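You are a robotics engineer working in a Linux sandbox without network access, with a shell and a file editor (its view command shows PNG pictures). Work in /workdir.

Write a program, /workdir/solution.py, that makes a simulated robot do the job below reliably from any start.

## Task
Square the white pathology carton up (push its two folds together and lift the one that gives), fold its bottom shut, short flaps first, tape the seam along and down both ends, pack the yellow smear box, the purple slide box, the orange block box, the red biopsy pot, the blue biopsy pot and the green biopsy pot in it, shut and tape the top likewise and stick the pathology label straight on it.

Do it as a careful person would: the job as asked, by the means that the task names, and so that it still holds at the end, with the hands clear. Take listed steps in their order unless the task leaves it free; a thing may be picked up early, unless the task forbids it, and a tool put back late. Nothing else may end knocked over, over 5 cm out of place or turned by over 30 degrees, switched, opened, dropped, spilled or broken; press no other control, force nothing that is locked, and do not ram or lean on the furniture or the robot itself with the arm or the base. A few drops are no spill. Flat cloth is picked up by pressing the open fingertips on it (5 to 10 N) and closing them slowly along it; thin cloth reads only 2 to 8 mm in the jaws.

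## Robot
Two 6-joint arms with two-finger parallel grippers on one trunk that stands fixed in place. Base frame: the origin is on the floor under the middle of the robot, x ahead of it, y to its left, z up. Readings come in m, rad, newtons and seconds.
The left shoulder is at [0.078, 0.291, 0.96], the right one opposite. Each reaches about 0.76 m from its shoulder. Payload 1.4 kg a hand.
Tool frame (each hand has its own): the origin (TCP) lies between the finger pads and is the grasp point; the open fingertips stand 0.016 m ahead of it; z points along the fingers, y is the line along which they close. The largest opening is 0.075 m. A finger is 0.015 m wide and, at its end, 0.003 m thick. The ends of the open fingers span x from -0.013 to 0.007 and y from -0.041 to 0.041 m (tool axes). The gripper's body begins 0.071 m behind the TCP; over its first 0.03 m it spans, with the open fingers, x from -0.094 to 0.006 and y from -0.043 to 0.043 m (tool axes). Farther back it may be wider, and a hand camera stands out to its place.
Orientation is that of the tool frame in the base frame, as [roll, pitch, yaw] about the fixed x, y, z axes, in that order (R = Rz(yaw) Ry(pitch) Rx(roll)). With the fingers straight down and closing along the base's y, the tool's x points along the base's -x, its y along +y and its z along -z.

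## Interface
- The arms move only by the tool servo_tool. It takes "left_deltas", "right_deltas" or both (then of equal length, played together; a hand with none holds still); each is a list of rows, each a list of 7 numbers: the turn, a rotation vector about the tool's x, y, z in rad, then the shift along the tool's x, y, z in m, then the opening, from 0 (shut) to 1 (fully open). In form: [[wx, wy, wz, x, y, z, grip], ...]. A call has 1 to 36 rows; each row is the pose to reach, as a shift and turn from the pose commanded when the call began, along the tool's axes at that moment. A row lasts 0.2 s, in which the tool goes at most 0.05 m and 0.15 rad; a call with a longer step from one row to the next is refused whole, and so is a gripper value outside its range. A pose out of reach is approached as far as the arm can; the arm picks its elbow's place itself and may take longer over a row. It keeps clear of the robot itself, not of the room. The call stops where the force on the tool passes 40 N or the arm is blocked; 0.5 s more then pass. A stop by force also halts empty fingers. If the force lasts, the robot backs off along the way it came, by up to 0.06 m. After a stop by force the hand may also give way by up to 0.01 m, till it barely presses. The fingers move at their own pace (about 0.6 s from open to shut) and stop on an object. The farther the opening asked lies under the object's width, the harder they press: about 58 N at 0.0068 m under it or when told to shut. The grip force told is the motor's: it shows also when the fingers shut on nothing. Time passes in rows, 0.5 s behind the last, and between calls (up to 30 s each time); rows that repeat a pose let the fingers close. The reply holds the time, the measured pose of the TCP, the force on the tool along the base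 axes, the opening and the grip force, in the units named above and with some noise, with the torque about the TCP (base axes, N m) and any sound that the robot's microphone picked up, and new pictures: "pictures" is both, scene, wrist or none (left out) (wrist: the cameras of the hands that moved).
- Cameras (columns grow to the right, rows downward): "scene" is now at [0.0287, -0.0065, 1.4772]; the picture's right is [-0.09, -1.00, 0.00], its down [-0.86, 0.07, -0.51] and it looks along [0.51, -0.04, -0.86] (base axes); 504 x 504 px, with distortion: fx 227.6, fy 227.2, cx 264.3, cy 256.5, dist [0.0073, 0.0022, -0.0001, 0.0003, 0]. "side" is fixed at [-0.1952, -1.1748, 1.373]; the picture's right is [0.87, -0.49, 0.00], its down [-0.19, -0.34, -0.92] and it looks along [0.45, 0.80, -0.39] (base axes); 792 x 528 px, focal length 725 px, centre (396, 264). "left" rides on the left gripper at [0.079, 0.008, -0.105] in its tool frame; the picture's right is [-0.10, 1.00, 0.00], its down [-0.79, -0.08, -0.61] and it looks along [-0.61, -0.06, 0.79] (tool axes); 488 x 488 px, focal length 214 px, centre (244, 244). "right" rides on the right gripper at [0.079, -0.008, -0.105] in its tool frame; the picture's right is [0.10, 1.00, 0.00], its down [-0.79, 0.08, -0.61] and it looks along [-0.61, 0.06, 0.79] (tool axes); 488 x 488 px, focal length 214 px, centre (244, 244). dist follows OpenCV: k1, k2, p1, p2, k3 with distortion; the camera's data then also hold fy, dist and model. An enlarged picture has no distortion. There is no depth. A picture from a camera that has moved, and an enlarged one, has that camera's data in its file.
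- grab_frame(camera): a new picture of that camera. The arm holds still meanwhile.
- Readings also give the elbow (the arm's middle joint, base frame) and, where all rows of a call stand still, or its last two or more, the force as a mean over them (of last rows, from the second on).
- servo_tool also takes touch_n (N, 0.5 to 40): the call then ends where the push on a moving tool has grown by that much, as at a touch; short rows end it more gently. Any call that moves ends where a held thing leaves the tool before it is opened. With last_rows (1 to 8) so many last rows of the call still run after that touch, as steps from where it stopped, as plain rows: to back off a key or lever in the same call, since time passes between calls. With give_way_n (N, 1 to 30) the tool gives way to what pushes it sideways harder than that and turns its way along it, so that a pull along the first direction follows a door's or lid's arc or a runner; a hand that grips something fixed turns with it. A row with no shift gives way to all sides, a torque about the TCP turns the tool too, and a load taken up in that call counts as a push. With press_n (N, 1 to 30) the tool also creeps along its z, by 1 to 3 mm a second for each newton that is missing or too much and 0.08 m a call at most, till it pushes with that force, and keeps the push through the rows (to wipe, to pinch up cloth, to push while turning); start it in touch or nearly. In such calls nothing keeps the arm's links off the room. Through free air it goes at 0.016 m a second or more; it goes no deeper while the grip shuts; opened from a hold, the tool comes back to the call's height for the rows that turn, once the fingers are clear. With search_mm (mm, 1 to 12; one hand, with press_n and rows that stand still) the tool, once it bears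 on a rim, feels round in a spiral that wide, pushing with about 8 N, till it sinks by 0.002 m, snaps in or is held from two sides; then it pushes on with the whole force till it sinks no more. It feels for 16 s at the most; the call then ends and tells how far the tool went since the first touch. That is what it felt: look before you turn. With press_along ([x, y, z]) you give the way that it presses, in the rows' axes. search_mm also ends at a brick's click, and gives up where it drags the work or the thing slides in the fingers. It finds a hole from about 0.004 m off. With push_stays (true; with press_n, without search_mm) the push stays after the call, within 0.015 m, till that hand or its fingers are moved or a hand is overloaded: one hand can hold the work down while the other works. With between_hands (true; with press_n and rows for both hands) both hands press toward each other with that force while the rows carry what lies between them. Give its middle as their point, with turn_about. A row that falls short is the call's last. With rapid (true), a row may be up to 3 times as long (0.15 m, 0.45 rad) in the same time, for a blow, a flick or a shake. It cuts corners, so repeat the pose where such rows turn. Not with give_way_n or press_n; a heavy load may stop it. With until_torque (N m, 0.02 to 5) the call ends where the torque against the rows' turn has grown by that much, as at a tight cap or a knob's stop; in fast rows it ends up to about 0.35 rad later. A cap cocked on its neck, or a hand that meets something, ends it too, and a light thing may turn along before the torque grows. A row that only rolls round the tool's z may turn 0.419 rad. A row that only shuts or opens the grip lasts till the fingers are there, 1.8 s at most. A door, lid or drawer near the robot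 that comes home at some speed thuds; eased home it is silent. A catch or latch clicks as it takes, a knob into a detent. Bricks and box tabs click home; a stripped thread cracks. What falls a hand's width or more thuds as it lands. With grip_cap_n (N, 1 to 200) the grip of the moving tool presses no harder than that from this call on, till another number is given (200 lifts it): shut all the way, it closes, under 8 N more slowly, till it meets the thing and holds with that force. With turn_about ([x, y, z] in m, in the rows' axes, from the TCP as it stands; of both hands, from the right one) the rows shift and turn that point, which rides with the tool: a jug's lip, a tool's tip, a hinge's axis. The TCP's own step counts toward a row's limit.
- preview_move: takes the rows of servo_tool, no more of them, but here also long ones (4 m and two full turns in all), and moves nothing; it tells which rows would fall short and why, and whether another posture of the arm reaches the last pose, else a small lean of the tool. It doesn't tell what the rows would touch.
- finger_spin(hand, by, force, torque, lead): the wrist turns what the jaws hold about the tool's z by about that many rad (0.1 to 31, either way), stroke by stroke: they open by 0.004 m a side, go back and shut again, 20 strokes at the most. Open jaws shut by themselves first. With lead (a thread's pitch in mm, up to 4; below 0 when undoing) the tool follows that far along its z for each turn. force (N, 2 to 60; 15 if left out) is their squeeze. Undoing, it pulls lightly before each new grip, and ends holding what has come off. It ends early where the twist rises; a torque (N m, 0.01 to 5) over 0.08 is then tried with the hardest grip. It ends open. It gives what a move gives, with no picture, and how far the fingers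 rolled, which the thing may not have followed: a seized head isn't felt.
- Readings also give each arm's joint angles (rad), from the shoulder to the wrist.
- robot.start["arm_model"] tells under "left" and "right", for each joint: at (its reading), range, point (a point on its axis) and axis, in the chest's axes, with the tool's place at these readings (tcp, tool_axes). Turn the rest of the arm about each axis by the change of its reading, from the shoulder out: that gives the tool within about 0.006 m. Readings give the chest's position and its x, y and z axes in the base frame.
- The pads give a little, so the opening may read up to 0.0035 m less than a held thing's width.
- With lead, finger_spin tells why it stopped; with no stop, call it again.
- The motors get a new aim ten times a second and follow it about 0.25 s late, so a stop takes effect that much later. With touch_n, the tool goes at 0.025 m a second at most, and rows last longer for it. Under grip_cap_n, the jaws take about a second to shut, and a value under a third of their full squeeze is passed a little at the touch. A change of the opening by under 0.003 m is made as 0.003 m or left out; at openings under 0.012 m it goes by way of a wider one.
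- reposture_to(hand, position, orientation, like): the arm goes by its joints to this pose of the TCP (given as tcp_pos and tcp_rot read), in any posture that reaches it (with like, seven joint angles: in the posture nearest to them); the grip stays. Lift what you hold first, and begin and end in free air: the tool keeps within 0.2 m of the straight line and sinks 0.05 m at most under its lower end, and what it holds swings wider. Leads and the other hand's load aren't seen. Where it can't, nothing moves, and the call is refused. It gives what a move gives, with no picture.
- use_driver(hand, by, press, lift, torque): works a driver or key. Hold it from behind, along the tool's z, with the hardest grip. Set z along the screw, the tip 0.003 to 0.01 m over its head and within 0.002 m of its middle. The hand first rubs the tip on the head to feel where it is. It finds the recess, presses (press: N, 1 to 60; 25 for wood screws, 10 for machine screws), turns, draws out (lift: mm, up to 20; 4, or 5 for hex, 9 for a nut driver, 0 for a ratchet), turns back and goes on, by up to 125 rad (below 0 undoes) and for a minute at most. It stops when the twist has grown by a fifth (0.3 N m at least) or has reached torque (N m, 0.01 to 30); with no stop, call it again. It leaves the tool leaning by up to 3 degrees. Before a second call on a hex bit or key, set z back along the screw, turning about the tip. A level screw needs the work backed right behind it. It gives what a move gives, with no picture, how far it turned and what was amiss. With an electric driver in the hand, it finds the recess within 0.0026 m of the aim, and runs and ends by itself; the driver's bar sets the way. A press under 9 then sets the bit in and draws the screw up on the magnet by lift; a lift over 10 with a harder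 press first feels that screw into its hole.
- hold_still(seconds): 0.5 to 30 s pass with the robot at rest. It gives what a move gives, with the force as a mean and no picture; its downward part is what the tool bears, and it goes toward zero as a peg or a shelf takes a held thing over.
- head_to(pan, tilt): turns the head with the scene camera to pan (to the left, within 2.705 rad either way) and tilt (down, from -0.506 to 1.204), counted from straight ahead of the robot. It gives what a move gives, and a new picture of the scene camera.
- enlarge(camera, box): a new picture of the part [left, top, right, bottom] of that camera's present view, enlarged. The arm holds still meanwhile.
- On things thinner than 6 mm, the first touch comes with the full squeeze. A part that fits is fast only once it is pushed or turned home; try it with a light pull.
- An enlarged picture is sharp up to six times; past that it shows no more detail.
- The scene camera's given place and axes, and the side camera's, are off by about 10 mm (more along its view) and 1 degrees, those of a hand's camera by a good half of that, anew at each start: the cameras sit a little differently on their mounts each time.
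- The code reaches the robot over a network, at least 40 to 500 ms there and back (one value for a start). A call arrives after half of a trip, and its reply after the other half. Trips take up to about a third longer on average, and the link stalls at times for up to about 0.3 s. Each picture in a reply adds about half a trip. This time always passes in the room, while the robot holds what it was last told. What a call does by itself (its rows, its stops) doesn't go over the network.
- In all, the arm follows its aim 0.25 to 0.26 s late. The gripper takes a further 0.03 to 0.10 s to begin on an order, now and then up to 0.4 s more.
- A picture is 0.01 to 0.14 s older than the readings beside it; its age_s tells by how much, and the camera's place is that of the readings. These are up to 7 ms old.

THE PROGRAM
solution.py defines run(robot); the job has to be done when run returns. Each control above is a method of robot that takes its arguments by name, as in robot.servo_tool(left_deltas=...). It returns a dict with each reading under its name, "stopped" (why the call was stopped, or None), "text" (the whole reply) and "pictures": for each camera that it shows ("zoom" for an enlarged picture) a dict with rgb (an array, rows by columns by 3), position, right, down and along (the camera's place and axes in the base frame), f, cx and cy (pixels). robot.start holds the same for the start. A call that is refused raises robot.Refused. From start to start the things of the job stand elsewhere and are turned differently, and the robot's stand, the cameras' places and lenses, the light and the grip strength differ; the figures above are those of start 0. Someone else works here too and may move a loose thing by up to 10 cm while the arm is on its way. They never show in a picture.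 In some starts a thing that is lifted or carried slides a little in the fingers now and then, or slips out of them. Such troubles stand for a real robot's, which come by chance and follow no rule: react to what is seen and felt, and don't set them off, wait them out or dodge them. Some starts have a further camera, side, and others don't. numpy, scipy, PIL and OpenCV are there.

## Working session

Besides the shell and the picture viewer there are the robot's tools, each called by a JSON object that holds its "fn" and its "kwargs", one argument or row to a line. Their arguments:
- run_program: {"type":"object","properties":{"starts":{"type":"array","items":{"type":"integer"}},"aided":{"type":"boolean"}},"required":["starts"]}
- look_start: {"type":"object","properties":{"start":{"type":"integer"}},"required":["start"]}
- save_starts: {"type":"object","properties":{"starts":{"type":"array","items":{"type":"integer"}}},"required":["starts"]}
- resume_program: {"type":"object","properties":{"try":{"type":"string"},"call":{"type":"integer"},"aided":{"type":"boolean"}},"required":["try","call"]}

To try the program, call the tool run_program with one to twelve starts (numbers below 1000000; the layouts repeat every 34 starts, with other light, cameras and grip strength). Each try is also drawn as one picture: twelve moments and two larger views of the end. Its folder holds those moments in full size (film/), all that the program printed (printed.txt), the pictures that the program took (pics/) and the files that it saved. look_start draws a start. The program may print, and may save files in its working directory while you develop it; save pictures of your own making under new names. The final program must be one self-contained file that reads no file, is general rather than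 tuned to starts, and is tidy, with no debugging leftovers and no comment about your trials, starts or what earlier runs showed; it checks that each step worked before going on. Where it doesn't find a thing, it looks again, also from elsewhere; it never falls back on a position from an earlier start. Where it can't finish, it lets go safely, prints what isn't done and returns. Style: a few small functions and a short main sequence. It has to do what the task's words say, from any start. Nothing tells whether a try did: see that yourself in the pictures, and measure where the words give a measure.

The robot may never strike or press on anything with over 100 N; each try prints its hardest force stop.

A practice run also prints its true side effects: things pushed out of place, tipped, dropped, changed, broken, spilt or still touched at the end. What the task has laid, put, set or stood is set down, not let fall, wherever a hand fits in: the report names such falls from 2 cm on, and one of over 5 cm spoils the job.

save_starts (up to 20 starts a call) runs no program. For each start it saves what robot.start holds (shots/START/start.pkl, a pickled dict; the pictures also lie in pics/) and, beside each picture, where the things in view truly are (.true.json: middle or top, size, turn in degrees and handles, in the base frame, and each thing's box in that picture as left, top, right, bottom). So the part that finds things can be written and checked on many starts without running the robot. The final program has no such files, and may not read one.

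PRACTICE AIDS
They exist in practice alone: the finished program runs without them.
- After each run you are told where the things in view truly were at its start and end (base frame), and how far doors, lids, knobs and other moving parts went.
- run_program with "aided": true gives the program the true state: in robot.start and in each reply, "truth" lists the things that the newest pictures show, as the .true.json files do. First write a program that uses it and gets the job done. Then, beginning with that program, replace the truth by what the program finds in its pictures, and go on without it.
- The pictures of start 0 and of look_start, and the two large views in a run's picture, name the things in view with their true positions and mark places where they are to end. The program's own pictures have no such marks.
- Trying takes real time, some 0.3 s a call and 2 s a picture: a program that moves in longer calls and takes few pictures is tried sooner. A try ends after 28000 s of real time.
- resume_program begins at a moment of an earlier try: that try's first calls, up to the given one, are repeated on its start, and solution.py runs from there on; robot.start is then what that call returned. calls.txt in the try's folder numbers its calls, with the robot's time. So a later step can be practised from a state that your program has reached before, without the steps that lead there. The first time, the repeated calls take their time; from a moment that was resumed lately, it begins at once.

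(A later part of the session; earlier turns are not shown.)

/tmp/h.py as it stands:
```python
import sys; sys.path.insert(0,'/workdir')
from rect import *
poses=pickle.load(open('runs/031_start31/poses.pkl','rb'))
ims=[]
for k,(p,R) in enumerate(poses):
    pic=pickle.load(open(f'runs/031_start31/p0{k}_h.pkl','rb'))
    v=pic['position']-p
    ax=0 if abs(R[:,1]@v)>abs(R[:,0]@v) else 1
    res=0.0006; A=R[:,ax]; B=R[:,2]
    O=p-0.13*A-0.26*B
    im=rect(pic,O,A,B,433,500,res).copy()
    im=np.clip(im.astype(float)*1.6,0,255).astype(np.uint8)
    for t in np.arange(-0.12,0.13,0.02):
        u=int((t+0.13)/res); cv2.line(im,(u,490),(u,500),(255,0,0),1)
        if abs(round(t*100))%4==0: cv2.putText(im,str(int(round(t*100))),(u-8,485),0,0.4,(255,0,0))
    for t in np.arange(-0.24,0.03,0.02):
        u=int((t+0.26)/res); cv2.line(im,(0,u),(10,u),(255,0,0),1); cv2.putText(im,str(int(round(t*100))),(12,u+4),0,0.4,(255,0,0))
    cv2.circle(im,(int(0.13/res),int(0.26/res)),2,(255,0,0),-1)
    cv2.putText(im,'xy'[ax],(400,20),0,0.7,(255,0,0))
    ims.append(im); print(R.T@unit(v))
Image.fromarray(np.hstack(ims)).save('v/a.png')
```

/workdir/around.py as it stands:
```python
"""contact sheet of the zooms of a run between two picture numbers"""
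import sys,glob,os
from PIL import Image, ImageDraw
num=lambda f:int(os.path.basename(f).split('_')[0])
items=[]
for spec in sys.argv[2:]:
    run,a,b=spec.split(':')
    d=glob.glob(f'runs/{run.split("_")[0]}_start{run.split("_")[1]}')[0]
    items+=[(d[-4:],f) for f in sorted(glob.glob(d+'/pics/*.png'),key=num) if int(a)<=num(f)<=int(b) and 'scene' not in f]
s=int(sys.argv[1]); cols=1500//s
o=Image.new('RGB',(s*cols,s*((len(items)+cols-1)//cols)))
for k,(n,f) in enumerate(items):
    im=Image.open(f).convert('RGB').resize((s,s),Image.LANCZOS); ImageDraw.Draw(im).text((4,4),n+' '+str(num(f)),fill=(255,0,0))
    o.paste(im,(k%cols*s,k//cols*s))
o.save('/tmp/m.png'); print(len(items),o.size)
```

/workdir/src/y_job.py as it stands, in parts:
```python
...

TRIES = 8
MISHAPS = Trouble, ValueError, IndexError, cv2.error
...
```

```bash
cd /workdir; cat go.sh; cat src/z_main.py; sed -n 38,76p src/c_job.py; grep -c square_up runs/1{24,27,28,33,34,38}_start*/printed.txt | grep -v ":0"; grep -n "def dev" -A40 h.py | head -90; python around.py 300 138_1075:160:440
```

```text
#!/bin/bash
# go.sh "runs/N stage"|"" until "talk,stages" [start|all]: build, configure the dev stub, dry run; ONLY=a,b picks the steps
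cd /workdir; ./build.sh; export OMP_NUM_THREADS=1 OPENBLAS_NUM_THREADS=1
printf "import sys; sys.path.insert(0,'/workdir')\nfrom h import staged\ndef run(robot): staged(robot)\n" > solution.py
python - "$1" "$2" "$3" "$ONLY" <<'Q'
import sys,json; json.dump({'from':sys.argv[1],'until':sys.argv[2],'talk':sys.argv[3].split(','),'only':[s for s in sys.argv[4].split(',') if s]},open('/workdir/conf.json','w'))
Q
[ "$4" = none ] || python h.py $4 2>&1 | tail -${TAIL:-36} | cut -c1-${CUT:-220}


NAMES = 'survey calL calR square stand shorts gunturn longs tape tipover stand2 yellow purple orange red swap blue green shorts2 longs2 tape2 turn gunback stick rub'.split()
STEPS = [(name, lambda bot, scene, step=step: persist(bot, scene, *step)) for name, step in zip(NAMES, sum(JOB.values(), []))]


def labeltest(bot, scene):
    for k in range(3):
        bot.tries = k
        take_label(bot, scene)
        bot.park()
        if not scene.shows_label():
            dev('retry', Trouble(f'label taken at try {k}'))
            return
    dev('retry', Trouble('label never taken'))


def droptest(bot, scene):
    """dev only: let things fall askew on purpose, to practise setting them right"""
    chance = np.random.default_rng(int(scene.box.top[0] * 1e5))
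    arm = bot.arm['left']
    for name in chance.permutation(list(ITEMS))[:4]:
        name = str(name)
        try:
            take_item(bot, scene, name)
            other = min((k for k in ITEMS if k != name), key=lambda k: np.linalg.norm(scene.items[k].top - arm.at))
            with contextlib.suppress(NoWay):
                if 'pot' in name:
                    bot.go('left', arm.goal + 0.01 * Z, turn(np.radians(chance.uniform(55, 65)) * arm.R[:, 1]) @ arm.R)
                else:
                    bot.go('left', arm.goal + chance.uniform(0.5, 0.7) * (scene.items[other].top - scene.items[name].top) * [1, 1, 0], yawed(chance.uniform(-60, 60)) @ arm.R)
            arm.drop()
            bot.release('left', 1)
            bot.go('left', arm.goal + 0.03 * Z)
            dev('say', '\nDROPPED ' + name)
            persist(bot, scene, lambda bot, scene: recover_item(bot, scene, name))
            dev('retry', Trouble(f'{name} level, tilt {bot.T[name].get("tilt")}'))
        except Trouble as trouble:
            dev('retry', trouble)
            withdraw(bot)
    for h, arm in sorted(bot.arm.items(), key=lambda item: -item[1].weight):
        arm.restart()
        if not arm.holds(arm.span):
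            arm.drop()
        if not len(arm.cargo):
            bot.release(h, arm.grip or min(1, arm.width / 0.075 + 0.25))
        for step in [0.035 * Z] * 4 if arm.weight else [0.004 * Z - 0.02 * arm.R[:, 2]] * 3:
            with contextlib.suppress(NoWay):
                bot.go(h, arm.goal + step, speed=0.08, rest=0)
    bot.park()
    for h, arm in bot.arm.items():
        if arm.weight:
            put_down(bot, h, *arm.source, min(1, (arm.span + 0.025) / 0.075))
    bot.park()


def slide_flat(bot, scene):
    """Press on the flat carton with both hands and slide it to where they can get at its folds."""
    needs = np.vstack([patch(0.1, 0.16), grid([-0.03, 0.015], [0.198, -0.208], [0])])
    goal = scene.spot(Pose((0.42, 0), 5, TABLE), needs, 30, 16)

    def pressing(flat, share=0, z=None, force=0):
        swing, z = np.clip(goal.angle - flat.angle, -45, 45), z or 0.05 + 0.15 * sind(scene.gape)
        halfway, line = (Pose(flat.top + t * (goal.top - flat.top), swing * (t - 0.5), TABLE) for t in (share / 2, share))
        pitches = {s: np.interp(halfway.at(0, 0.1 * s, 0)[0], [0.28, 0.38, 0.52, 0.62], [-10, 25, 25, 40]) for _, s in ENDS}
        return {h: (line.at(0, 0.1 * s, z), lean(line.U, -s * line.V, pitches[s], 20), 0, -force * Z) for h, s in ENDS}

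    for _ in range(5):
        flat = scene.find_flat()
        if scene.gape > 20 or flat.off(goal) < 0.035 and np.diff(scene.lack(np.array([goal.values, flat.values]), needs)) < 0.006:
            return
        bot.use(TIP)
        flat = approach(bot, scene.find_flat, pressing, known=flat)
        beyond = 1 + 0.005 / flat.off(goal)
        bot.both([pressing(flat, 0, 0.009), pressing(flat, 0, 0.009, 6)], speed=0.04)
        bot.both([pressing(flat, share, 0.009, 6) for share in (0.3, 0.7, beyond)], speed=0.05)
        bot.both([pressing(flat, beyond, 0.009), pressing(flat, beyond)], speed=0.08)
        scene.expect_box(Pose(goal.top, flat.angle + np.clip(goal.angle - flat.angle, -45, 45), TABLE))

runs/124_start1013/printed.txt:1
runs/133_start1055/printed.txt:2
runs/134_start1063/printed.txt:1
runs/138_start1074/printed.txt:5
runs/138_start1075/printed.txt:8
runs/138_start1077/printed.txt:4
87:def dev(tag, *x):
88-    bot, scene = G['bot'], G['scene']; talk = talks(bot.stage)
89-    if tag == 'miss':
90-        if x[1] / 0.03 * 57.3 > max(3, bot.worst.get('dev', (0,))[0]): bot.worst['dev'] = (round(x[1] / 0.03 * 57.3), x[0][0] + line(3))
91-        return
92-    if tag == 'more':
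93-        if os.environ.get('MORE') or not bot.fake and talk: print('   grasp', x[0][:3], round(x[1][0], 3), 'tilt', round(np.degrees(np.arcsin(x[1][2][2, 1]))), 'pitch', round(np.degrees(np.arccos(-x[1][2][2, 2]))), end='')
94-        if abs(x[1][2][2, 1]) > 0.15: bot.worst['more tilt' + x[0][:3]] = (round(x[1][0], 3), '')
95-        more = round(np.degrees(np.arccos(-x[1][2][2, 2])) * np.sign(-x[1][2][2, 0]) - BERTHS[x[0]][2])
96-        if abs(more) > 10: bot.worst['more ' + x[0][:3]] = (more, '')
97-        return
98-    if tag == 'rest' and (talk or bot.fake): bot.worst['rest'] = (ii(x[0] * [100, 100, 1]), round(float(x[1]), 3))
99-    if tag == 'say' and str(x[0]) == 'bend' and (x[1] > 48 or x[2] != 10 or x[3] > 0.001) and bot.fake: bot.worst['bend'] = (x[1], str(x[2:]))
100-    if tag == 'say' and str(x[0]) == 'steep' and x[1] < 55 and bot.fake: bot.worst['bend'] = (x[1], 'steep')
101-    if tag == 'way' and bot.fake:
102-        if x[0] < 7 or x[2][2] != 48 or x[2][0] != x[2][1]: bot.worst[f'more way{len(bot.worst)}'] = (x[0], x[1][0] + ii(x[2]))
103-        return
104-    if tag == 'retry':
105-        tb = [t for t in traceback.extract_tb(x[0].__traceback__) if t.name not in ('staged', '<lambda>', 'go', 'both', 'move', 'travel', 'reach', 'route', '<listcomp>', 'persist', 'play')]
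106-        if bot.fake: raise x[0]
107-        print('   RETRY', bot.n, bot.stage, ' '.join(f'{t.name[:8]}:{t.lineno}' for t in tb), str(x[0])[:60], loud=True); return
108-    if tag == 'stand':
109-        if bot.fake and (x[1][2] or x[1][3] or x[2] < 0.004 or x[1][1] != 55): bot.worst['more stand'] = (x[0][0] + ii(x[1]), round(x[2], 3))
110-        if not bot.fake: print('   stand', *x)
111-        return
112-    if bot.fake: return
113-    if tag == 'astray': a = bot.arm[x[0]]; bot.real[x[0]] = a.sent; print('   ASTRAY', bot.n, bot.stage, x[0], round(a.error() * 1000), a.weight); return
114-    if tag == 'tape': bot.save('tape', x[0].rgb.clip(0, 255).astype(np.uint8), pic=x[0].picture, mount=scene.mounts, gains=scene.gains, box=scene.box); print('  ', bot.pn - 1, 'tape', np.round(x[1], 2)); return
115-    if tag == 'inside':
116-        img = np.ascontiguousarray(x[0].rgb.clip(0, 255).astype(np.uint8))
117-        for u, v in x[0].project(x[1][x[0].shows(x[1])])[::41]: cv2.circle(img, (int(u), int(v)), 0, (255, 0, 255), -1)
118-        bot.save('inside', img, pic=x[0].picture); print('  ', bot.pn - 1, 'inside', x[2], end=''); tag = 'items'
119-    if tag == 'way': print('   way', *x); return
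120-    if tag == 'lie':
121-        views, cloud, size, results = x; results = sorted(results, key=lambda r: -r[0])
122-        best = results[0] if results else (0, cloud.mean(0), np.eye(3)); wire = [best[1] + part @ best[2].T for part in item_model(size)]
123-        def crop(v):
124-            u, w = np.clip(v.project(best[1]).astype(int), 70, 418); return cv2.resize(draw(v, wire)[w - 70:w + 70, u - 70:u + 70], (250, 250))
125-        bot.save('lie', np.hstack([crop(v) for v in views]), views=[dict(vars(v), tone=None, picture=None, rgb=v.rgb.astype(np.float16)) for v in views], size=size, cloud=cloud, carton=bot.things['carton'])
126-        near = min((k for k in ITEMS if k in bot.T), key=lambda k: np.linalg.norm(bot.T[k]['centre'] - best[1])); t = bot.T[near]
127-        print('\n   lie', bot.pn - 1, len(cloud), [round(r[0]) for r in results[:4]], ii(best[1] * 1000), 'tilt', round(np.degrees(np.arccos(best[2][2, 2]))), 'true', near[:3], ii((t['centre'] - best[1]) * 1000), t.get('tilt')); return
31 (1500, 2100)
```

View /tmp/m.png

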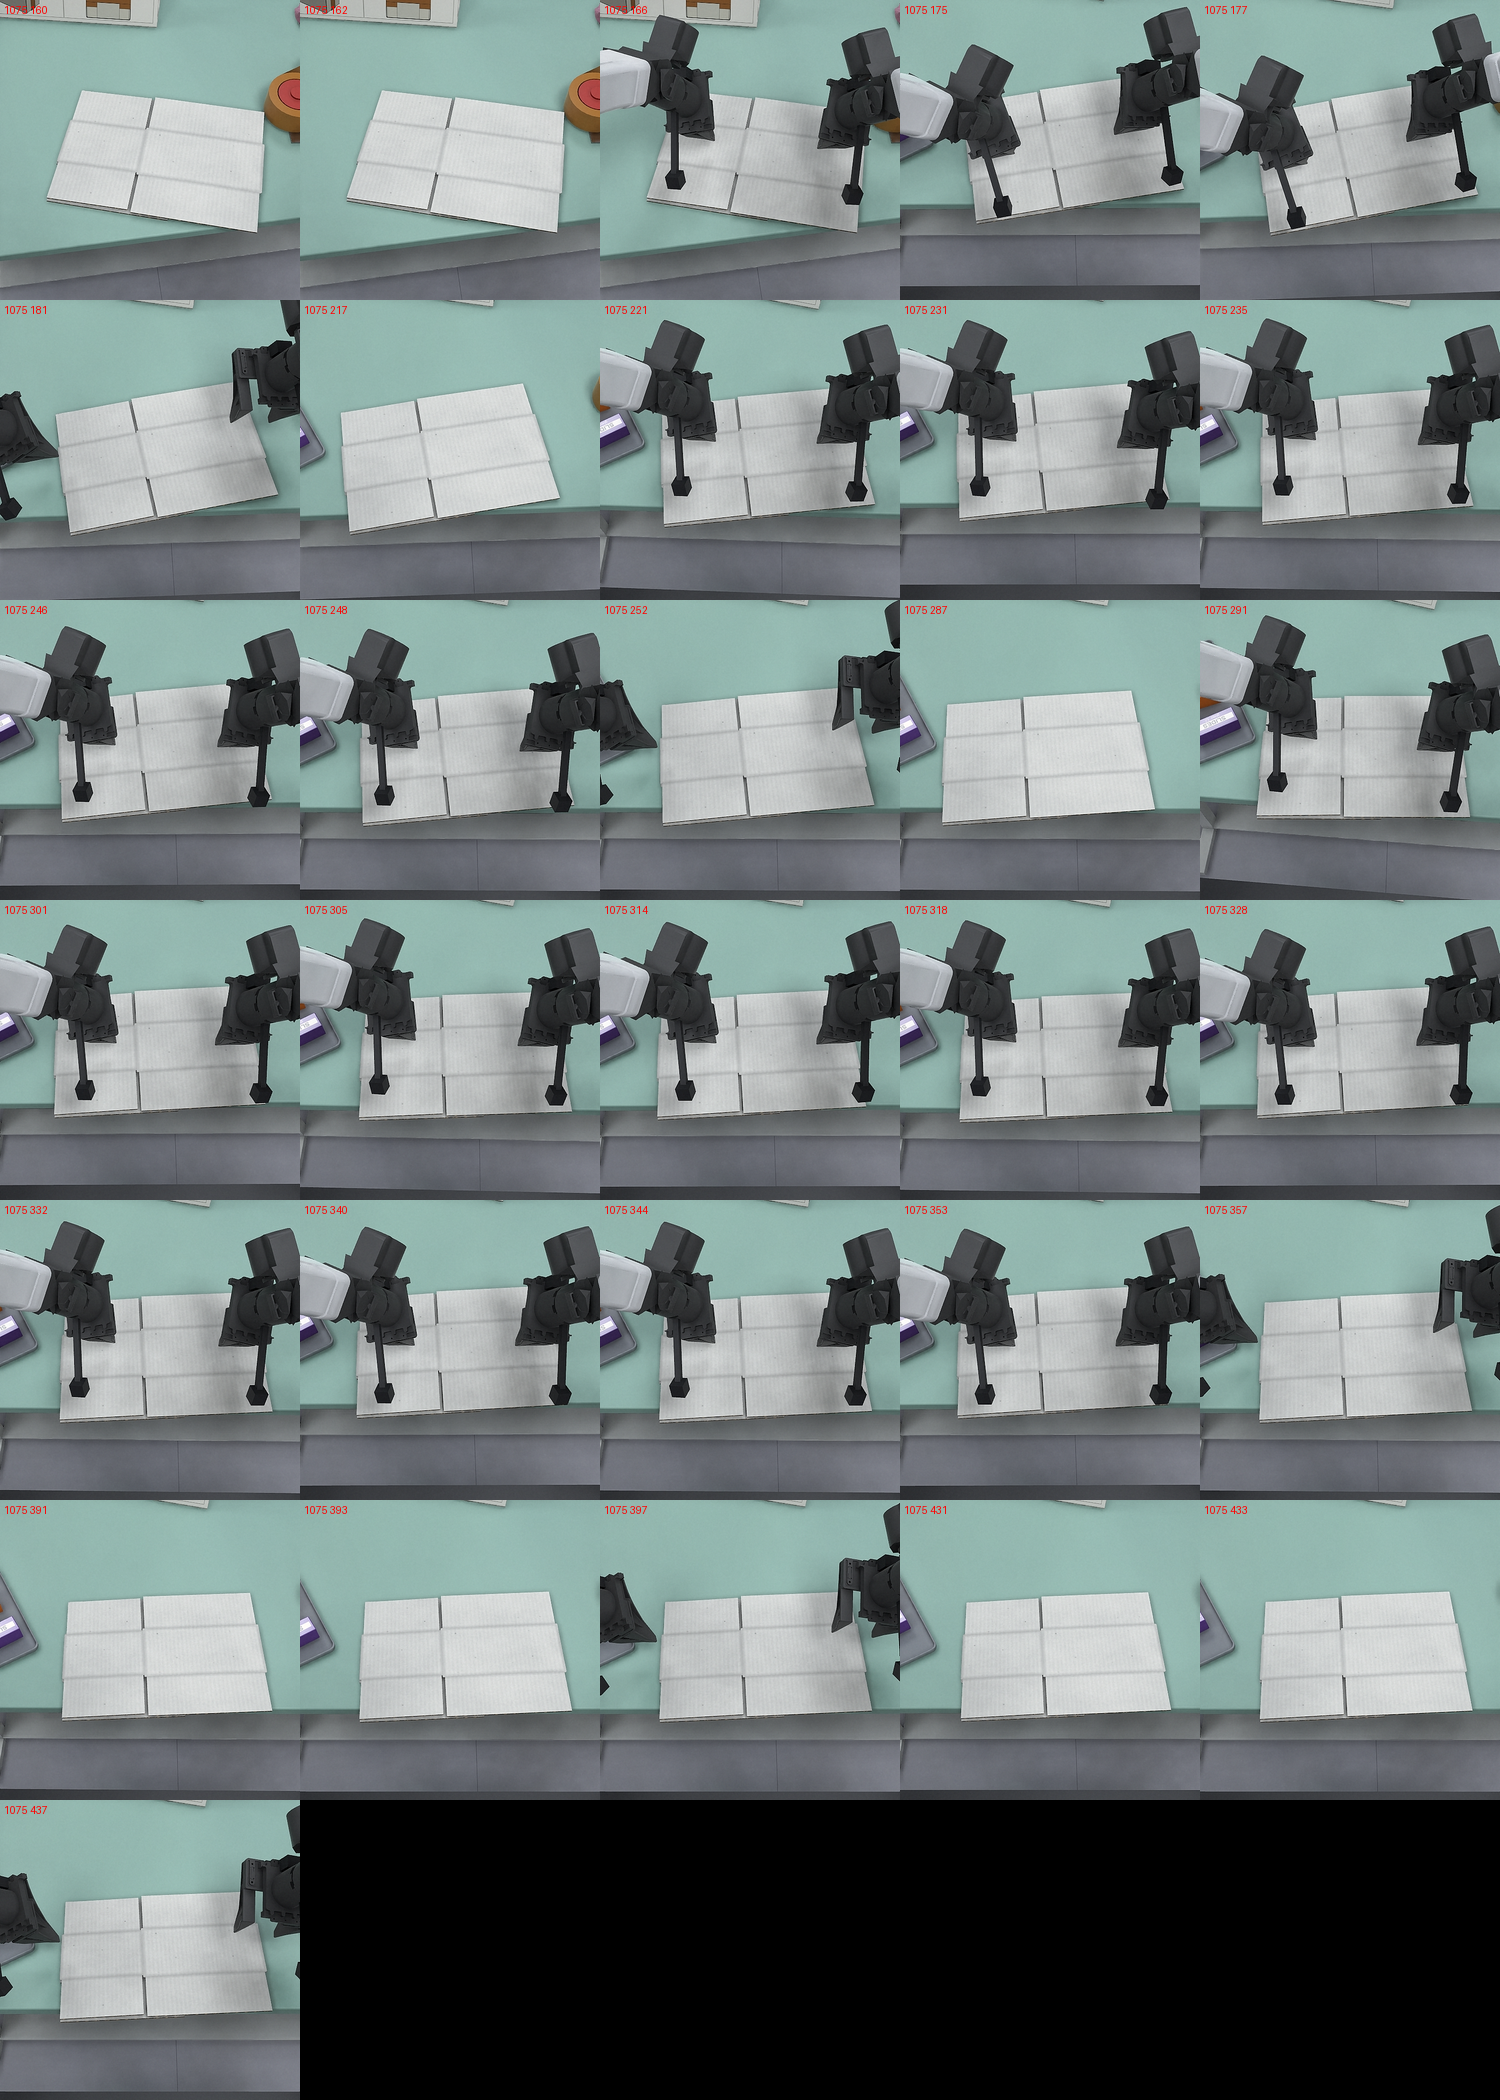

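```bash
cd /workdir && grep -n "'gape'" -A6 h.py; grep -n "def staged" -A45 h.py; sed -i 's/^TRIES = 8/TRIES = 3/' src/y_job.py && ./go.sh "" square "square" none; sed -i 's/^TRIES = 3/TRIES = 8/' src/y_job.py
```

```text
128:    if tag == 'gape':
129-        print(f"   a{x[0]:.0f} F{x[1]:.0f} slip{x[2] * 1000:.0f} z{x[3][2] * 1000:.0f}", end=''); return
130-    if tag == 'fit':
131-        name, view, wire, values, seen, found = x; share = found.sum() / (seen.sum() + 1e-9)
132-        if name != 'carton': bot.save('fit_' + name.split()[0], draw(view, wire(values)), pic=view.picture, blind=view.blind, mount=scene.mounts, gains=scene.gains, values=values, box=scene.box, flaps=getattr(scene, 'flaps', None))
133-        if name != 'carton' and (talk and name not in ('carton2', 'taped carton') or share < 0.7): print('   fit', bot.pn - 1, name[:8], f'{share:.2f}/{seen.sum():.0f}', ii(values * (np.r_[1000, 1000, np.ones(len(values) - 2)] if name not in ('held', 'close') else 1000 if name == 'held' else [1000, 1000, 1, 1000])), bot.angles() if name == 'carton2' else '')
134-        return
200:def staged(robot, layout=None, quiet=False):
201-    C = conf(); steps = list(m.STEPS); names = [n for n, f in steps]; fake = isinstance(robot, Fake); log = []
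202-    if C.get('only'): steps = [(n, getattr(m, n, None) or dict(steps)[n]) for n in C['only']]
203-    if C['from'] and not quiet:
204-        run, stage = C['from'].split(); bot, scene = pickle.load(open(f'/workdir/{run}/ck_{stage}.pkl', 'rb')); bot.robot = robot; bot.pn = 0
205-        if not C.get('only'): steps = steps[names.index(stage) + 1:]
206-        if fake: scene.__class__ = FakeScene
207-        if not hasattr(scene, 'deep'): scene.deep = UPRIGHT - TABLE
208-    else:
209-        bot = DevBot(robot); scene = (FakeScene if fake else DevScene)(bot); scene.layout = layout
210-    if fake: robot.bot = bot
211-    else: G['live'] = True
212-    G.update(bot=bot, scene=scene)
213-    if fake: m.Arm.holds = lambda *a: True; bot.dry = True
214-    for name, f in steps:
215-        bot.stage = name; bot.worst = {}; t = time.time()
216-        try: f(bot, scene)
217-        except MISHAPS as e:
218-            tb = [x for x in traceback.extract_tb(e.__traceback__) if x.name not in ('staged', '<lambda>', 'go', 'both', 'move', 'travel', 'reach', 'route', '<listcomp>')]
219-            msg = f"FAIL {name} {' '.join(f'{x.name[:8]}:{x.lineno}' for x in tb)} {e}"
220-            if quiet: return log + [msg]
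221-            print(msg, 'call', bot.n, loud=True)
222-            if not fake: pickle.dump(bot.J, open('joints.pkl', 'wb'))
223-            break
224-        if not fake: pickle.dump(bot.J, open('joints.pkl', 'wb')); bot.robot = None; pickle.dump((bot, scene), open(f'ck_{name}.pkl', 'wb')); bot.robot = robot
225-        if quiet: log += [f'{name} {k}={v[0]}@{v[1]}' for k, v in bot.worst.items() if k in ('bend', 'dev') or k.startswith('more') or k == 'detour' and v[0] > 2.5 or k == 'rest' and v[1] < 0.025 or k[1:] == 'gap' and v[0] < float(os.environ.get('G', -0.003)) or k[1:] == 'slack' and v[0] < float(os.environ.get('S', 0.01))]
226-        elif fake: print('==', name, *[f'{k}={v[0]}@{v[1]}' for k, v in bot.worst.items()], f'{time.time() - t:.1f}s')
227-        else: print(f'\n== {name} {bot.n}')
228-        if name == C['until']: break
229-    return log
230-def dry(n, quiet=True):
231-    import h
232-    return h.staged(h.Fake(pickle.load(open(f'/workdir/shots/{n}/start.pkl', 'rb'))), n, quiet)
233-if __name__ == '__main__':
234-    if sys.argv[1:] == ['all']:
235-        import multiprocessing
236-        with multiprocessing.Pool(os.cpu_count()) as pool:
237-            for n, log in enumerate(pool.map(dry, range(34))):
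238-                if log: print(n, *[l.replace("'", '') for l in log], sep=' | ')
239-    else: dry(int(sys.argv[1]) if len(sys.argv) > 1 else 31, False)
```

{"fn": "run_program", "kwargs": {
  "starts": [1075,1074,1077,1063],
  "aided": true
}}

```text
start 1075: the program ran to its end; ended at 269 s after 214 calls; force stops 0; side effects: none; picture: runs/139_start1075/film.png
truly, at the start (base frame, m): white pathology carton middle [0.508, -0.013, 0.742], turned -108.0 degrees; yellow smear box middle [0.614, 0.377, 0.755], turned 122.0 degrees; white pathology carton inside top [0.465, 0.001, 0.818], turned -108.0 degrees; purple slide box middle [0.467, 0.292, 0.759], turned 123.0 degrees; orange block box middle [0.54, 0.334, 0.761], turned 116.0 degrees; red biopsy pot middle [0.419, 0.374, 0.765], turned 120.0 degrees; blue biopsy pot middle [0.492, 0.417, 0.765], turned 120.0 degrees; green biopsy pot middle [0.566, 0.459, 0.765], turned 120.0 degrees; pathology label middle [0.462, -0.538, 0.815], turned -91.0 degrees; white pathology carton back bottom flap middle [0.377, -0.129, 0.751], turned to 0.0 degrees (shut 90.0, open 0.0); white pathology carton front bottom flap middle [0.423, 0.014, 0.742], turned to 0.0 degrees (shut 90.0, open 0.0); white pathology carton left bottom flap middle [0.438, 0.046, 0.748], turned to 0.0 degrees (shut 90.0, open 0.0); white pathology carton back wall middle [0.462, -0.156, 0.751], turned to 178.0 degrees (shut 90.0, open 0.0); white pathology carton left wall middle [0.518, 0.02, 0.748], turned to 2.0 degrees (shut 90.0, open 0.0); white pathology carton back top flap middle [0.546, -0.183, 0.751], turned to 0.0 degrees (shut 90.0, open 0.0); white pathology carton front top flap middle [0.592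, -0.04, 0.742], turned to 0.0 degrees (shut 90.0, open 0.0)
truly, at the end (base frame, m): white pathology carton middle [0.457, 0.07, 0.742], turned -91.0 degrees; yellow smear box middle [0.614, 0.377, 0.755], turned 122.0 degrees; white pathology carton inside top [0.412, 0.071, 0.818], turned -91.0 degrees; purple slide box middle [0.467, 0.292, 0.759], turned 123.0 degrees; orange block box middle [0.54, 0.334, 0.761], turned 116.0 degrees; red biopsy pot middle [0.419, 0.374, 0.765], turned 120.0 degrees; blue biopsy pot middle [0.492, 0.417, 0.765], turned 120.0 degrees; green biopsy pot middle [0.566, 0.459, 0.765], turned 120.0 degrees; pathology label middle [0.462, -0.538, 0.815], turned -91.0 degrees; label feeder middle [0.488, -0.539, 0.777], turned -91.0 degrees; specimen tray middle [0.52, 0.369, 0.746], turned 120.0 degrees; red tape gun middle [0.515, -0.359, 0.769], turned -5.0 degrees; white pathology carton left bottom flap middle [0.375, 0.181, 0.819], turned to 0.0 degrees (shut 90.0, open 0.0)
truly, parts that move: white pathology carton back bottom flap turns from 90 (shut) to 0 (open) degrees: 0 at the start, 0 to 0 on the way, 0 at the end; white pathology carton front bottom flap turns from 90 (shut) to 0 (open) degrees: 0 at the start, 0 to 0 on the way, 0 at the end; white pathology carton left bottom flap turns from 90 (shut) to 0 (open) degrees: 0 at the start, 0 to 0 on the way, 0 at the end; white pathology carton back wall turns from 90 (shut) to 0 (open) degrees: 178 at the start, 45 to 178 on the way, 92.6 at the end; white pathology carton left wall turns from 90 (shut) to 0 (open) degrees: 2 at the start, 2 to 135 on the way, 87.4 at the end; white pathology carton back top flap turns from 90 (shut) to 0 (open) degrees: 0 at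 the start, 0 to 0 on the way, 0 at the end; white pathology carton front top flap turns from 90 (shut) to 0 (open) degrees: 0 at the start, 0 to 0 on the way, 0 at the end; white pathology carton left top flap turns from 90 (shut) to 0 (open) degrees: 0 at the start, 0 to 0 on the way, 0 at the end

start 1074: the program ran to its end; ended at 564 s after 442 calls; force stops 2, the hardest at 40 N; side effects: none; picture: runs/139_start1074/film.png
truly, at the start (base frame, m): white pathology carton middle [0.36, 0.17, 0.742], turned -90.0 degrees; yellow smear box middle [0.254, 0.549, 0.755], turned -93.0 degrees; white pathology carton inside top [0.315, 0.17, 0.818], turned -90.0 degrees; purple slide box middle [0.423, 0.533, 0.759], turned -92.0 degrees; orange block box middle [0.339, 0.541, 0.761], turned -99.0 degrees; red biopsy pot middle [0.414, 0.438, 0.765], turned -95.0 degrees; blue biopsy pot middle [0.33, 0.446, 0.765], turned -95.0 degrees; green biopsy pot middle [0.245, 0.454, 0.765], turned -95.0 degrees; pathology label middle [0.364, -0.34, 0.815], turned -90.0 degrees; white pathology carton back bottom flap middle [0.271, 0.02, 0.751], turned to 0.0 degrees (shut 90.0, open 0.0); white pathology carton back wall middle [0.36, 0.02, 0.751], turned to 178.0 degrees (shut 90.0, open 0.0); white pathology carton front bottom flap middle [0.271, 0.17, 0.742], turned to 0.0 degrees (shut 90.0, open 0.0); white pathology carton left bottom flap middle [0.275, 0.205, 0.748], turned to 0.0 degrees (shut 90.0, open 0.0); white pathology carton left wall middle [0.36, 0.205, 0.748], turned to 2.0 degrees (shut 90.0, open 0.0); white pathology carton back top flap middle [0.449, 0.02, 0.751], turned to 0.0 degrees (shut 90.0, open 0.0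); white pathology carton front top flap middle [0.449, 0.17, 0.742], turned to 0.0 degrees (shut 90.0, open 0.0)
truly, at the end (base frame, m): white pathology carton middle [0.389, 0.159, 0.742], turned -67.0 degrees; yellow smear box middle [0.254, 0.549, 0.755], turned -93.0 degrees; white pathology carton inside top [0.348, 0.142, 0.818], turned -67.0 degrees; purple slide box middle [0.423, 0.533, 0.759], turned -92.0 degrees; orange block box middle [0.339, 0.541, 0.761], turned -99.0 degrees; red biopsy pot middle [0.414, 0.438, 0.765], turned -95.0 degrees; blue biopsy pot middle [0.33, 0.446, 0.765], turned -95.0 degrees; green biopsy pot middle [0.245, 0.454, 0.765], turned -95.0 degrees; pathology label middle [0.364, -0.34, 0.815], turned -90.0 degrees; specimen tray middle [0.335, 0.501, 0.746], turned -95.0 degrees; label feeder middle [0.39, -0.34, 0.777], turned -90.0 degrees; pink patient top middle [0.607, -0.403, 0.784], its own corners (two of the hem, then the upper outer ends) [[0.616, -0.497, 0.744], [0.588, -0.393, 0.742], [0.736, -0.484, 0.752], [0.548, -0.472, 0.741]], the middle of its top edge [0.64, -0.293, 0.744], 12% lying open
truly, parts that move: white pathology carton back bottom flap turns from 90 (shut) to 0 (open) degrees: 0 at the start, 0 to 0.5 on the way, 0.5 at the end; white pathology carton back wall turns from 90 (shut) to 0 (open) degrees: 178 at the start, 134.6 to 178 on the way, 169.3 at the end; white pathology carton front bottom flap turns from 90 (shut) to 0 (open) degrees: 0 at the start, 0 to 0.5 on the way, 0.5 at the end; white pathology carton left bottom flap turns from 90 (shut) to 0 (open) degrees: 0 at the start, 0 to 0.1 on the way, 0.1 at the end; white pathology carton left wall turns from 90 (shut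) to 0 (open) degrees: 2 at the start, 2 to 45.4 on the way, 10.7 at the end; white pathology carton back top flap turns from 90 (shut) to 0 (open) degrees: 0 at the start, 0 to 0.2 on the way, 0.2 at the end; white pathology carton front top flap turns from 90 (shut) to 0 (open) degrees: 0 at the start, 0 to 0.8 on the way, 0.8 at the end; white pathology carton left top flap turns from 90 (shut) to 0 (open) degrees: 0 at the start, 0 to 0.1 on the way, -0 at the end
row 2 (row 2: the arm would meet the robot's body; short by 0.011 m and 0.0 rad)"]
   NOTE 381 square ["left hand out of reach, approached as far as the arm can: row 1 (row 1: the arm would meet the robot's body; short by 0.022 m and 0.0 rad)"]
   NOTE 382 square ["left hand out of reach, approached as far as the arm can: row 1 (row 1: the arm would meet the robot's body; short by 0.013 m and 0.017 rad)"]
   NOTE 383 square ["left hand out of reach, approached as far as the arm can: row 1 (row 1: the arm would meet the robot's body; short by 0.025 m and 0.017 rad)"]
   NOTE 407 square ["left hand out of reach, approached as far as the arm can: row 6 (row 6: the arm would meet the robot's body; short by 0.008 m and 0.035 rad)"]
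   NOTE 408 square ["left hand out of reach, approached as far as the arm can: row 1 (row 1: the arm would meet the robot's body; short by 0.005 m and 0.017 rad)"]
   NOTE 427 square ['stopped in row 3 (left hand): the force on the tool passed its limit at 40 N (the readings are from after the stop); the commanded pose is now the measured one']
square_up has not worked: stopped in row 3 (left hand): the force on the tool passed its limit at 40 N (the readings are from after the stop); the commanded pose is now the measured one.
   RETRY 427 square square_u:1457 lift_fol:1440 <genexpr:1440 gives:1435 check_st:387 stopped in row 3 (left hand): the force on the tool passed i
   NOTE 430 square ["left hand out of reach, approached as far as the arm can: row 2 (row 2: the arm would meet the robot's body; short by 0.009 m and 0.0 rad)"]
   NOTE 431 square ["left hand out of reach, approached as far as the arm can: row 1 (row 1: the arm would meet the robot's body; short by 0.02 m and 0.0 rad)"]
   NOTE 432 square ["left hand out of reach, approached as far as the arm can: row 1 (row 1: the arm would meet the robot's body; short by 0.032 m and 0.0 rad)"]
   NOTE 433 square ["left hand out of reach, approached as far as the arm can: row 1 (row 1: the arm would meet the robot's body; short by 0.012 m and 0.017 rad)"]
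   NOTE 434 square ["left hand out of reach, approached as far as the arm can: row 1 (row 1: the arm would meet the robot's body; short by 0.022 m and 0.017 rad)"]
FAIL square persist:2363 square_u:1457 lift_fol:1440 <genexpr:1440 gives:1435 play:356 check_st:387 stopped in row 3 (left hand): the force on the tool passed its limit at 40 N (the readings are from after the stop); the commanded pose is now the measured one call 442

start 1077: the program ran to its end; ended at 290 s after 217 calls; force stops 0; side effects: none; picture: runs/139_start1077/film.png
truly, at the start (base frame, m): white pathology carton middle [0.52, -0.032, 0.742], turned -91.0 degrees; yellow smear box middle [0.471, 0.225, 0.755], turned -12.0 degrees; white pathology carton inside top [0.476, -0.031, 0.818], turned -91.0 degrees; purple slide box middle [0.511, 0.39, 0.759], turned -11.0 degrees; orange block box middle [0.491, 0.308, 0.761], turned -18.0 degrees; red biopsy pot middle [0.604, 0.368, 0.765], turned -14.0 degrees; blue biopsy pot middle [0.584, 0.285, 0.765], turned -14.0 degrees; green biopsy pot middle [0.564, 0.203, 0.765], turned -14.0 degrees; pathology label middle [0.492, -0.554, 0.815], turned -81.0 degrees; white pathology carton front bottom flap middle [0.432, -0.03, 0.742], turned to 0.0 degrees (shut 90.0, open 0.0); white pathology carton left bottom flap middle [0.436, 0.005, 0.748], turned to 0.0 degrees (shut 90.0, open 0.0); white pathology carton back bottom flap middle [0.429, -0.18, 0.751], turned to 0.0 degrees (shut 90.0, open 0.0); white pathology carton right bottom flap middle [0.432, -0.215, 0.744], turned to -0.0 degrees (shut 90.0, open 0.0); white pathology carton left wall middle [0.521, 0.003, 0.748], turned to 2.0 degrees (shut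 90.0, open 0.0); white pathology carton back wall middle [0.517, -0.182, 0.751], turned to 178.0 degrees (shut 90.0, open 0.0); white pathology carton right wall middle [0.517, -0.217, 0.744], turned to 2.0 degrees (shut 90.0, open 0.0)
truly, at the end (base frame, m): white pathology carton middle [0.509, -0.014, 0.742], turned -87.0 degrees; yellow smear box middle [0.471, 0.225, 0.755], turned -12.0 degrees; white pathology carton inside top [0.464, -0.017, 0.818], turned -87.0 degrees; purple slide box middle [0.511, 0.39, 0.759], turned -11.0 degrees; orange block box middle [0.491, 0.308, 0.761], turned -18.0 degrees; red biopsy pot middle [0.604, 0.368, 0.765], turned -14.0 degrees; blue biopsy pot middle [0.584, 0.285, 0.765], turned -14.0 degrees; green biopsy pot middle [0.564, 0.203, 0.765], turned -14.0 degrees; pathology label middle [0.492, -0.554, 0.815], turned -81.0 degrees; label feeder middle [0.518, -0.55, 0.777], turned -81.0 degrees
truly, parts that move: white pathology carton front bottom flap turns from 90 (shut) to 0 (open) degrees: 0 at the start, 0 to 0 on the way, 0 at the end; white pathology carton left bottom flap turns from 90 (shut) to 0 (open) degrees: 0 at the start, 0 to 0 on the way, 0 at the end; white pathology carton back bottom flap turns from 90 (shut) to 0 (open) degrees: 0 at the start, 0 to 0 on the way, 0 at the end; white pathology carton right bottom flap turns from 90 (shut) to 0 (open) degrees: -0 at the start, -0 to -0 on the way, -0 at the end; white pathology carton left wall turns from 90 (shut) to 0 (open) degrees: 2 at the start, 2 to 98.2 on the way, 98.2 at the end; white pathology carton back wall turns from 90 (shut) to 0 (open) degrees: 178 at the start, 45 to 178 on the way, 88 at the end; white pathology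 carton right wall turns from 90 (shut) to 0 (open) degrees: 2 at the start, 2 to 135 on the way, 92 at the end; white pathology carton left top flap turns from 90 (shut) to 0 (open) degrees: 0 at the start, 0 to 0 on the way, 0 at the end

start 1063: the program ran to its end; ended at 348 s after 272 calls; force stops 1, the hardest at 40 N; side effects: none; picture: runs/139_start1063/film.png
truly, at the start (base frame, m): white pathology carton middle [0.477, 0.031, 0.742], turned -83.0 degrees; yellow smear box middle [0.528, 0.404, 0.755], turned 158.0 degrees; white pathology carton inside top [0.433, 0.026, 0.818], turned -83.0 degrees; purple slide box middle [0.458, 0.249, 0.759], turned 159.0 degrees; orange block box middle [0.493, 0.327, 0.761], turned 152.0 degrees; red biopsy pot middle [0.372, 0.288, 0.765], turned 156.0 degrees; blue biopsy pot middle [0.407, 0.366, 0.765], turned 156.0 degrees; green biopsy pot middle [0.442, 0.443, 0.765], turned 156.0 degrees; pathology label middle [0.49, -0.513, 0.815], turned -106.0 degrees; white pathology carton front bottom flap middle [0.389, 0.021, 0.742], turned to 0.0 degrees (shut 90.0, open 0.0); specimen tray middle [0.457, 0.343, 0.746], turned 156.0 degrees; white pathology carton back bottom flap middle [0.407, -0.128, 0.751], turned to 0.0 degrees (shut 90.0, open 0.0); white pathology carton left bottom flap middle [0.389, 0.056, 0.748], turned to 0.0 degrees (shut 90.0, open 0.0); white pathology carton right bottom flap middle [0.415, -0.162, 0.744], turned to -0.0 degrees (shut 90.0, open 0.0); white pathology carton left wall middle [0.473, 0.066, 0.748], turned to 2.0 degrees (shut 90.0, open 0.0); white pathology carton back wall middle [0.495, -0.118, 0.751], turned to 178.0 degrees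 (shut 90.0, open 0.0)
truly, at the end (base frame, m): white pathology carton middle [0.415, 0.064, 0.742], turned -95.0 degrees; yellow smear box middle [0.528, 0.41, 0.755], turned 158.0 degrees; white pathology carton inside top [0.37, 0.068, 0.818], turned -95.0 degrees; purple slide box middle [0.459, 0.254, 0.759], turned 159.0 degrees; orange block box middle [0.494, 0.332, 0.761], turned 152.0 degrees; red biopsy pot middle [0.372, 0.293, 0.765], turned 156.0 degrees; blue biopsy pot middle [0.407, 0.37, 0.765], turned 156.0 degrees; green biopsy pot middle [0.441, 0.448, 0.765], turned 156.0 degrees; pathology label middle [0.49, -0.513, 0.815], turned -106.0 degrees; label feeder middle [0.515, -0.52, 0.777], turned -106.0 degrees; specimen tray middle [0.457, 0.348, 0.746], turned 156.0 degrees; red tape gun middle [0.478, -0.354, 0.769], turned -1.0 degrees; white pathology carton left bottom flap middle [0.34, 0.184, 0.819], turned to 0.2 degrees (shut 90.0, open 0.0)
truly, parts that move: white pathology carton front bottom flap turns from 90 (shut) to 0 (open) degrees: 0 at the start, 0 to 0.3 on the way, 0.3 at the end; white pathology carton back bottom flap turns from 90 (shut) to 0 (open) degrees: 0 at the start, -0.1 to 0 on the way, -0.1 at the end; white pathology carton left bottom flap turns from 90 (shut) to 0 (open) degrees: 0 at the start, 0 to 0.2 on the way, 0.2 at the end; white pathology carton right bottom flap turns from 90 (shut) to 0 (open) degrees: -0 at the start, -0 to 0.5 on the way, 0.5 at the end; white pathology carton left wall turns from 90 (shut) to 0 (open) degrees: 2 at the start, 2 to 99.9 on the way, 99.9 at the end; white pathology carton back wall turns from 90 (shut) to 0 (open) degrees: 178 at the start, 45 to 178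 on the way, 88.9 at the end; white pathology carton right wall turns from 90 (shut) to 0 (open) degrees: 2 at the start, 2 to 135 on the way, 91.1 at the end; white pathology carton left top flap turns from 90 (shut) to 0 (open) degrees: 0 at the start, 0 to 3.9 on the way, 3.8 at the end
   NOTE 192 square ['stopped in row 3 (left hand): the force on the tool passed its limit at 40 N (the readings are from after the stop); the commanded pose is now the measured one']
square_up has not worked: stopped in row 3 (left hand): the force on the tool passed its limit at 40 N (the readings are from after the stop); the commanded pose is now the measured one.
   RETRY 192 square square_u:1457 lift_fol:1440 <genexpr:1440 gives:1435 check_st:387 stopped in row 3 (left hand): the force on the tool passed i
```

```bash
cd /workdir && cp safe_134.py solution.py; ls runs/139_start1075; for s in 1075 1074 1077 1063; do echo "#### $s"; cat runs/139_start$s/log.txt runs/139_start$s/printed.txt 2>/dev/null | sed -n '/== calR/,$p' | grep -v "out of reach" | cut -c1-520 | head -24; done; python around.py 250 139_1074:160:445 138_1074:200:300 >/dev/null; grep -n "def softness" -B3 -A14 src/a_motion.py
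```

```text
calls.txt
ck_calL.pkl
ck_calR.pkl
ck_square.pkl
ck_survey.pkl
film
film.png
joints.pkl
log.txt
p000_fit_flat.pkl
p000_fit_flat.png
p001_fit_flat.pkl
p001_fit_flat.png
p002_fit_flat.pkl
p002_fit_flat.png
p003_fit_flat.pkl
p003_fit_flat.png
p004_fit_flat.pkl
p004_fit_flat.png
p005_fit_tape.pkl
p005_fit_tape.png
p006_fit_label.pkl
p006_fit_label.png
p007_fit_yellow.pkl
p007_fit_yellow.png
p008_fit_purple.pkl
p008_fit_purple.png
p009_fit_orange.pkl
p009_fit_orange.png
p010_fit_red.pkl
p010_fit_red.png
p011_fit_blue.pkl
p011_fit_blue.png
p012_fit_blue.pkl
p012_fit_blue.png
p013_fit_green.pkl
p013_fit_green.png
p014_fit_green.pkl
p014_fit_green.png
p015_fit_flat.pkl
p015_fit_flat.png
p016_fit_flat.pkl
p016_fit_flat.png
p017_fit_flat.pkl
p017_fit_flat.png
p018_fit_flat.pkl
p018_fit_flat.png
p019_fit_flat.pkl
p019_fit_flat.png
p020_fit_flat.pkl
p020_fit_flat.png
p021_fit_flat.pkl
p021_fit_flat.png
p022_square.pkl
p022_square.png
p023_overfolded.pkl
p023_overfolded.png
p024_left.pkl
p024_left.png
p025_fit_carton2.pkl
p025_fit_carton2.png
pics
printed.txt
solution.py
trace.txt
#### 1075
== calR 144
   fit 17 flat car 0.97/129 [485 -83 -18 0] 
   fit 18 flat car 0.89/94 [485 -83 -18 0] 
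   fit 19 flat car 0.89/89 [453 -22 -2 0] 
   fit 20 flat car 0.92/91 [453 -22 -2 0] 
   fit 21 flat car 0.98/121 [453 -22 -2 0] 
   touch 0.376 -0.0 0.748 0.748 -35.347 [ 0.453 -0.022 -2.495] -0.0
   a6 F8 slip-1 z12   a8 F11 slip-1 z18   a10 F14 slip-1 z25   a11 F16 slip0 z28   a11 F19 slip0 z30   a11 F22 slip1 z32   a16 F20 slip1 z46   a22 F15 slip-0 z56   a29 F12 slip-1 z69   a37 F9 slip-1 z86   a46 F8 slip1 z107   a55 F7 slip4 z122   22 square  bbf=0 btf=0 bw=78 lbf=0 ltf=0 lw=102 rw=102 [0.459, 0.054, 0.743] -91.0 1 l[-1 6 -3] r[0 5 5]
   23 overfolded  bbf=0 btf=0 bw=45 fbf=0 ftf=0 lw=135 rbf=-0 [0.464, 0.071, 0.742] -92.0 0 r[-6 -12 2]
   24 left  lbf=0 [0.457, 0.07, 0.742] -91.0 0 l[-2 1 3]

== square 214
#### 1074
== calR 150
   fit 24 flat car 0.94/135 [360 97 0 0] 
   ASTRAY 154 square right 12 0.0
   ASTRAY 155 square right 2 0.0
   fit 25 flat car 0.92/97 [360 97 0 0] 
   fit 26 flat car 0.93/91 [418 91 22 0] 
   fit 27 flat car 0.95/95 [418 91 22 0] 
   fit 28 flat car 0.84/94 [419 93 24 0] 
   fit 29 flat car 0.96/94 [419 93 25 0] 
   fit 30 flat car 0.84/93 [420 93 25 0] 
   fit 31 flat car 0.85/96 [421 93 25 0] 
   fit 32 flat car 0.95/96 [419 94 26 0] 
   fit 33 flat car 0.96/93 [419 93 26 0] 
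   fit 34 flat car 0.96/95 [420 93 26 0] 
   fit 35 flat car 0.93/124 [420 93 26 0] 
   touch 0.371 0.001 0.744 0.747 -35.347 [ 0.42   0.093 26.114] 0.0
   a6 F8 slip-0 z11   a8 F11 slip-1 z15   a10 F14 slip-1 z21   a11 F16 slip-1 z24   a11 F19 slip0 z30   NOTE 250 square ['stopped in row 3 (left hand): the force on the tool passed its limit at 40 N (the readings are from after the stop); the commanded pose is now the measured one']
   RETRY 250 square square_u:1457 lift_fol:1440 <genexpr:1440 gives:1435 check_st:387 stopped in row 3 (left hand): the force on the tool passed i
   ASTRAY 263 square left 10 0.0
   ASTRAY 264 square left 2 0.0
   ASTRAY 265 square right 13 0.0
   ASTRAY 266 square right 3 0.0
   fit 36 flat car 0.93/136 [398 79 17 0] 
   fit 37 flat car 0.96/97 [398 79 17 0] 
#### 1077
== calR 146
   fit 16 flat car 0.97/128 [519 -108 -1 0] 
   fit 17 flat car 0.91/96 [519 -108 -1 0] 
   fit 18 flat car 0.92/92 [510 -83 4 0] 
   fit 19 flat car 0.86/92 [510 -83 4 0] 
   fit 20 flat car 0.97/121 [510 -83 4 0] 
   touch 0.365 0.001 0.743 0.748 -29.865 [ 0.51  -0.083  4.245] 0.0
   a6 F8 slip1 z12   a8 F11 slip2 z17   a10 F14 slip2 z22   a11 F16 slip2 z28   a11 F19 slip3 z30   a11 F22 slip3 z31   a16 F20 slip1 z40   a22 F15 slip0 z55   a29 F12 slip-1 z70   a37 F9 slip-2 z85   a46 F8 slip-2 z105   a55 F7 slip-2 z122   21 square  bbf=0 btf=0 bw=84 lbf=0 ltf=0 lw=96 rw=96 [0.504, 0.004, 0.743] -87.0 1 l[-1 4 0] r[1 -10 9]
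   22 overfolded  bbf=0 btf=0 bw=45 fbf=0 rbf=-0 rtf=-0 rw=135 [0.505, -0.01, 0.742] -87.0 0 l[0 2 3] r[-9 -25 20]
   23 left   [0.509, -0.014, 0.742] -87.0 0 l[0 2 4]

== square 217
#### 1063
== calR 146
   fit 15 flat car 0.89/131 [486 -43 7 0] 
   fit 16 flat car 0.93/94 [486 -43 7 0] 
   fit 17 flat car 0.85/80 [441 -29 5 0] 
   fit 18 flat car 0.83/81 [441 -30 5 0] 
   fit 19 flat car 0.88/124 [441 -30 5 0] 
   touch 0.366 0.001 0.743 0.749 -29.865 [ 0.441 -0.03   5.38 ] 0.0
   a6 F8 slip-0 z13   a8 F11 slip0 z17   a10 F14 slip0 z22   a11 F16 slip0 z29   a11 F19 slip0 z29   NOTE 192 square ['stopped in row 3 (left hand): the force on the tool passed its limit at 40 N (the readings are from after the stop); the commanded pose is now the measured one']
   RETRY 192 square square_u:1457 lift_fol:1440 <genexpr:1440 gives:1435 check_st:387 stopped in row 3 (left hand): the force on the tool passed i
   ASTRAY 204 square right 16 0.0
   ASTRAY 205 square right 5 0.0
   fit 20 flat car 0.88/132 [435 -14 6 0] 
   fit 21 gape 0.90/132 [435 -14 6 0] 
   ASTRAY 208 square left 10 0.0
   ASTRAY 209 square left 4 0.0
   fit 22 flat car 0.93/92 [435 -14 6 0] 
   fit 23 gape 0.95/92 [435 -14 6 1] 
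   fit 24 flat car 0.94/90 [431 -24 5 0] 
   fit 25 flat car 0.94/90 [430 -24 5 0] 
   fit 26 flat car 0.89/122 [430 -23 5 0] 
   fit 27 gape 0.89/122 [430 -23 5 0] 
   touch 0.366 -0.0 0.743 0.748 -29.865 [ 0.43  -0.023  5.015] 0.0
   a6 F8 slip0 z12   a8 F12 slip-0 z18   a11 F15 slip-1 z23   a11 F19 slip-2 z26   a11 F22 slip-0 z28   a11 F26 slip0 z31   a16 F20 slip-2 z40   a22 F15 slip-2 z53   a29 F12 slip-2 z68   a37 F9 slip-3 z85   a46 F8 slip-4 z103   a55 F7 slip-4 z119   28 square  bbf=-0 btf=-0 bw=83 lbf=0 ltf=4 lw=97 rw=97 [0.426, 0.062, 0.743] -86.0 1 l[1 3 0] r[1 -8 10]
   29 overfolded  bbf=-0 btf=-2 bw=45 fbf=0 ftf=0 rbf=0 rtf=0 rw=135 r[-11 -25 7]
247-    def reaches(self, *poses):
248-        return all(self.posture(*pose[:2]) is not None for pose in poses)
249-
250:    def softness(self, way):
251-        """How far the tool's command has to lead for each newton that the tip pushes this way."""
252-        J = self.chain.jacobian(self.wanted)
253-        return np.linalg.norm(J[:3] @ (J.T @ np.r_[way, np.cross(self.R @ self.tip, way)] / self.STIFFNESS))
254-
255-    def lead(self):
256-        return self.way * self.friction + self.bend
257-
258-    def command(self):
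259-        return (*self.told.pose(np.clip(self.wanted + self.lead() + self.trim, *self.limits)), self.grip)
260-
261-    def row(self, p, R, grip):
262-        p0, R0 = self.sent
263-        return np.r_[turn_of(R0.T @ R), R0.T @ (p - p0), grip]
264-
```

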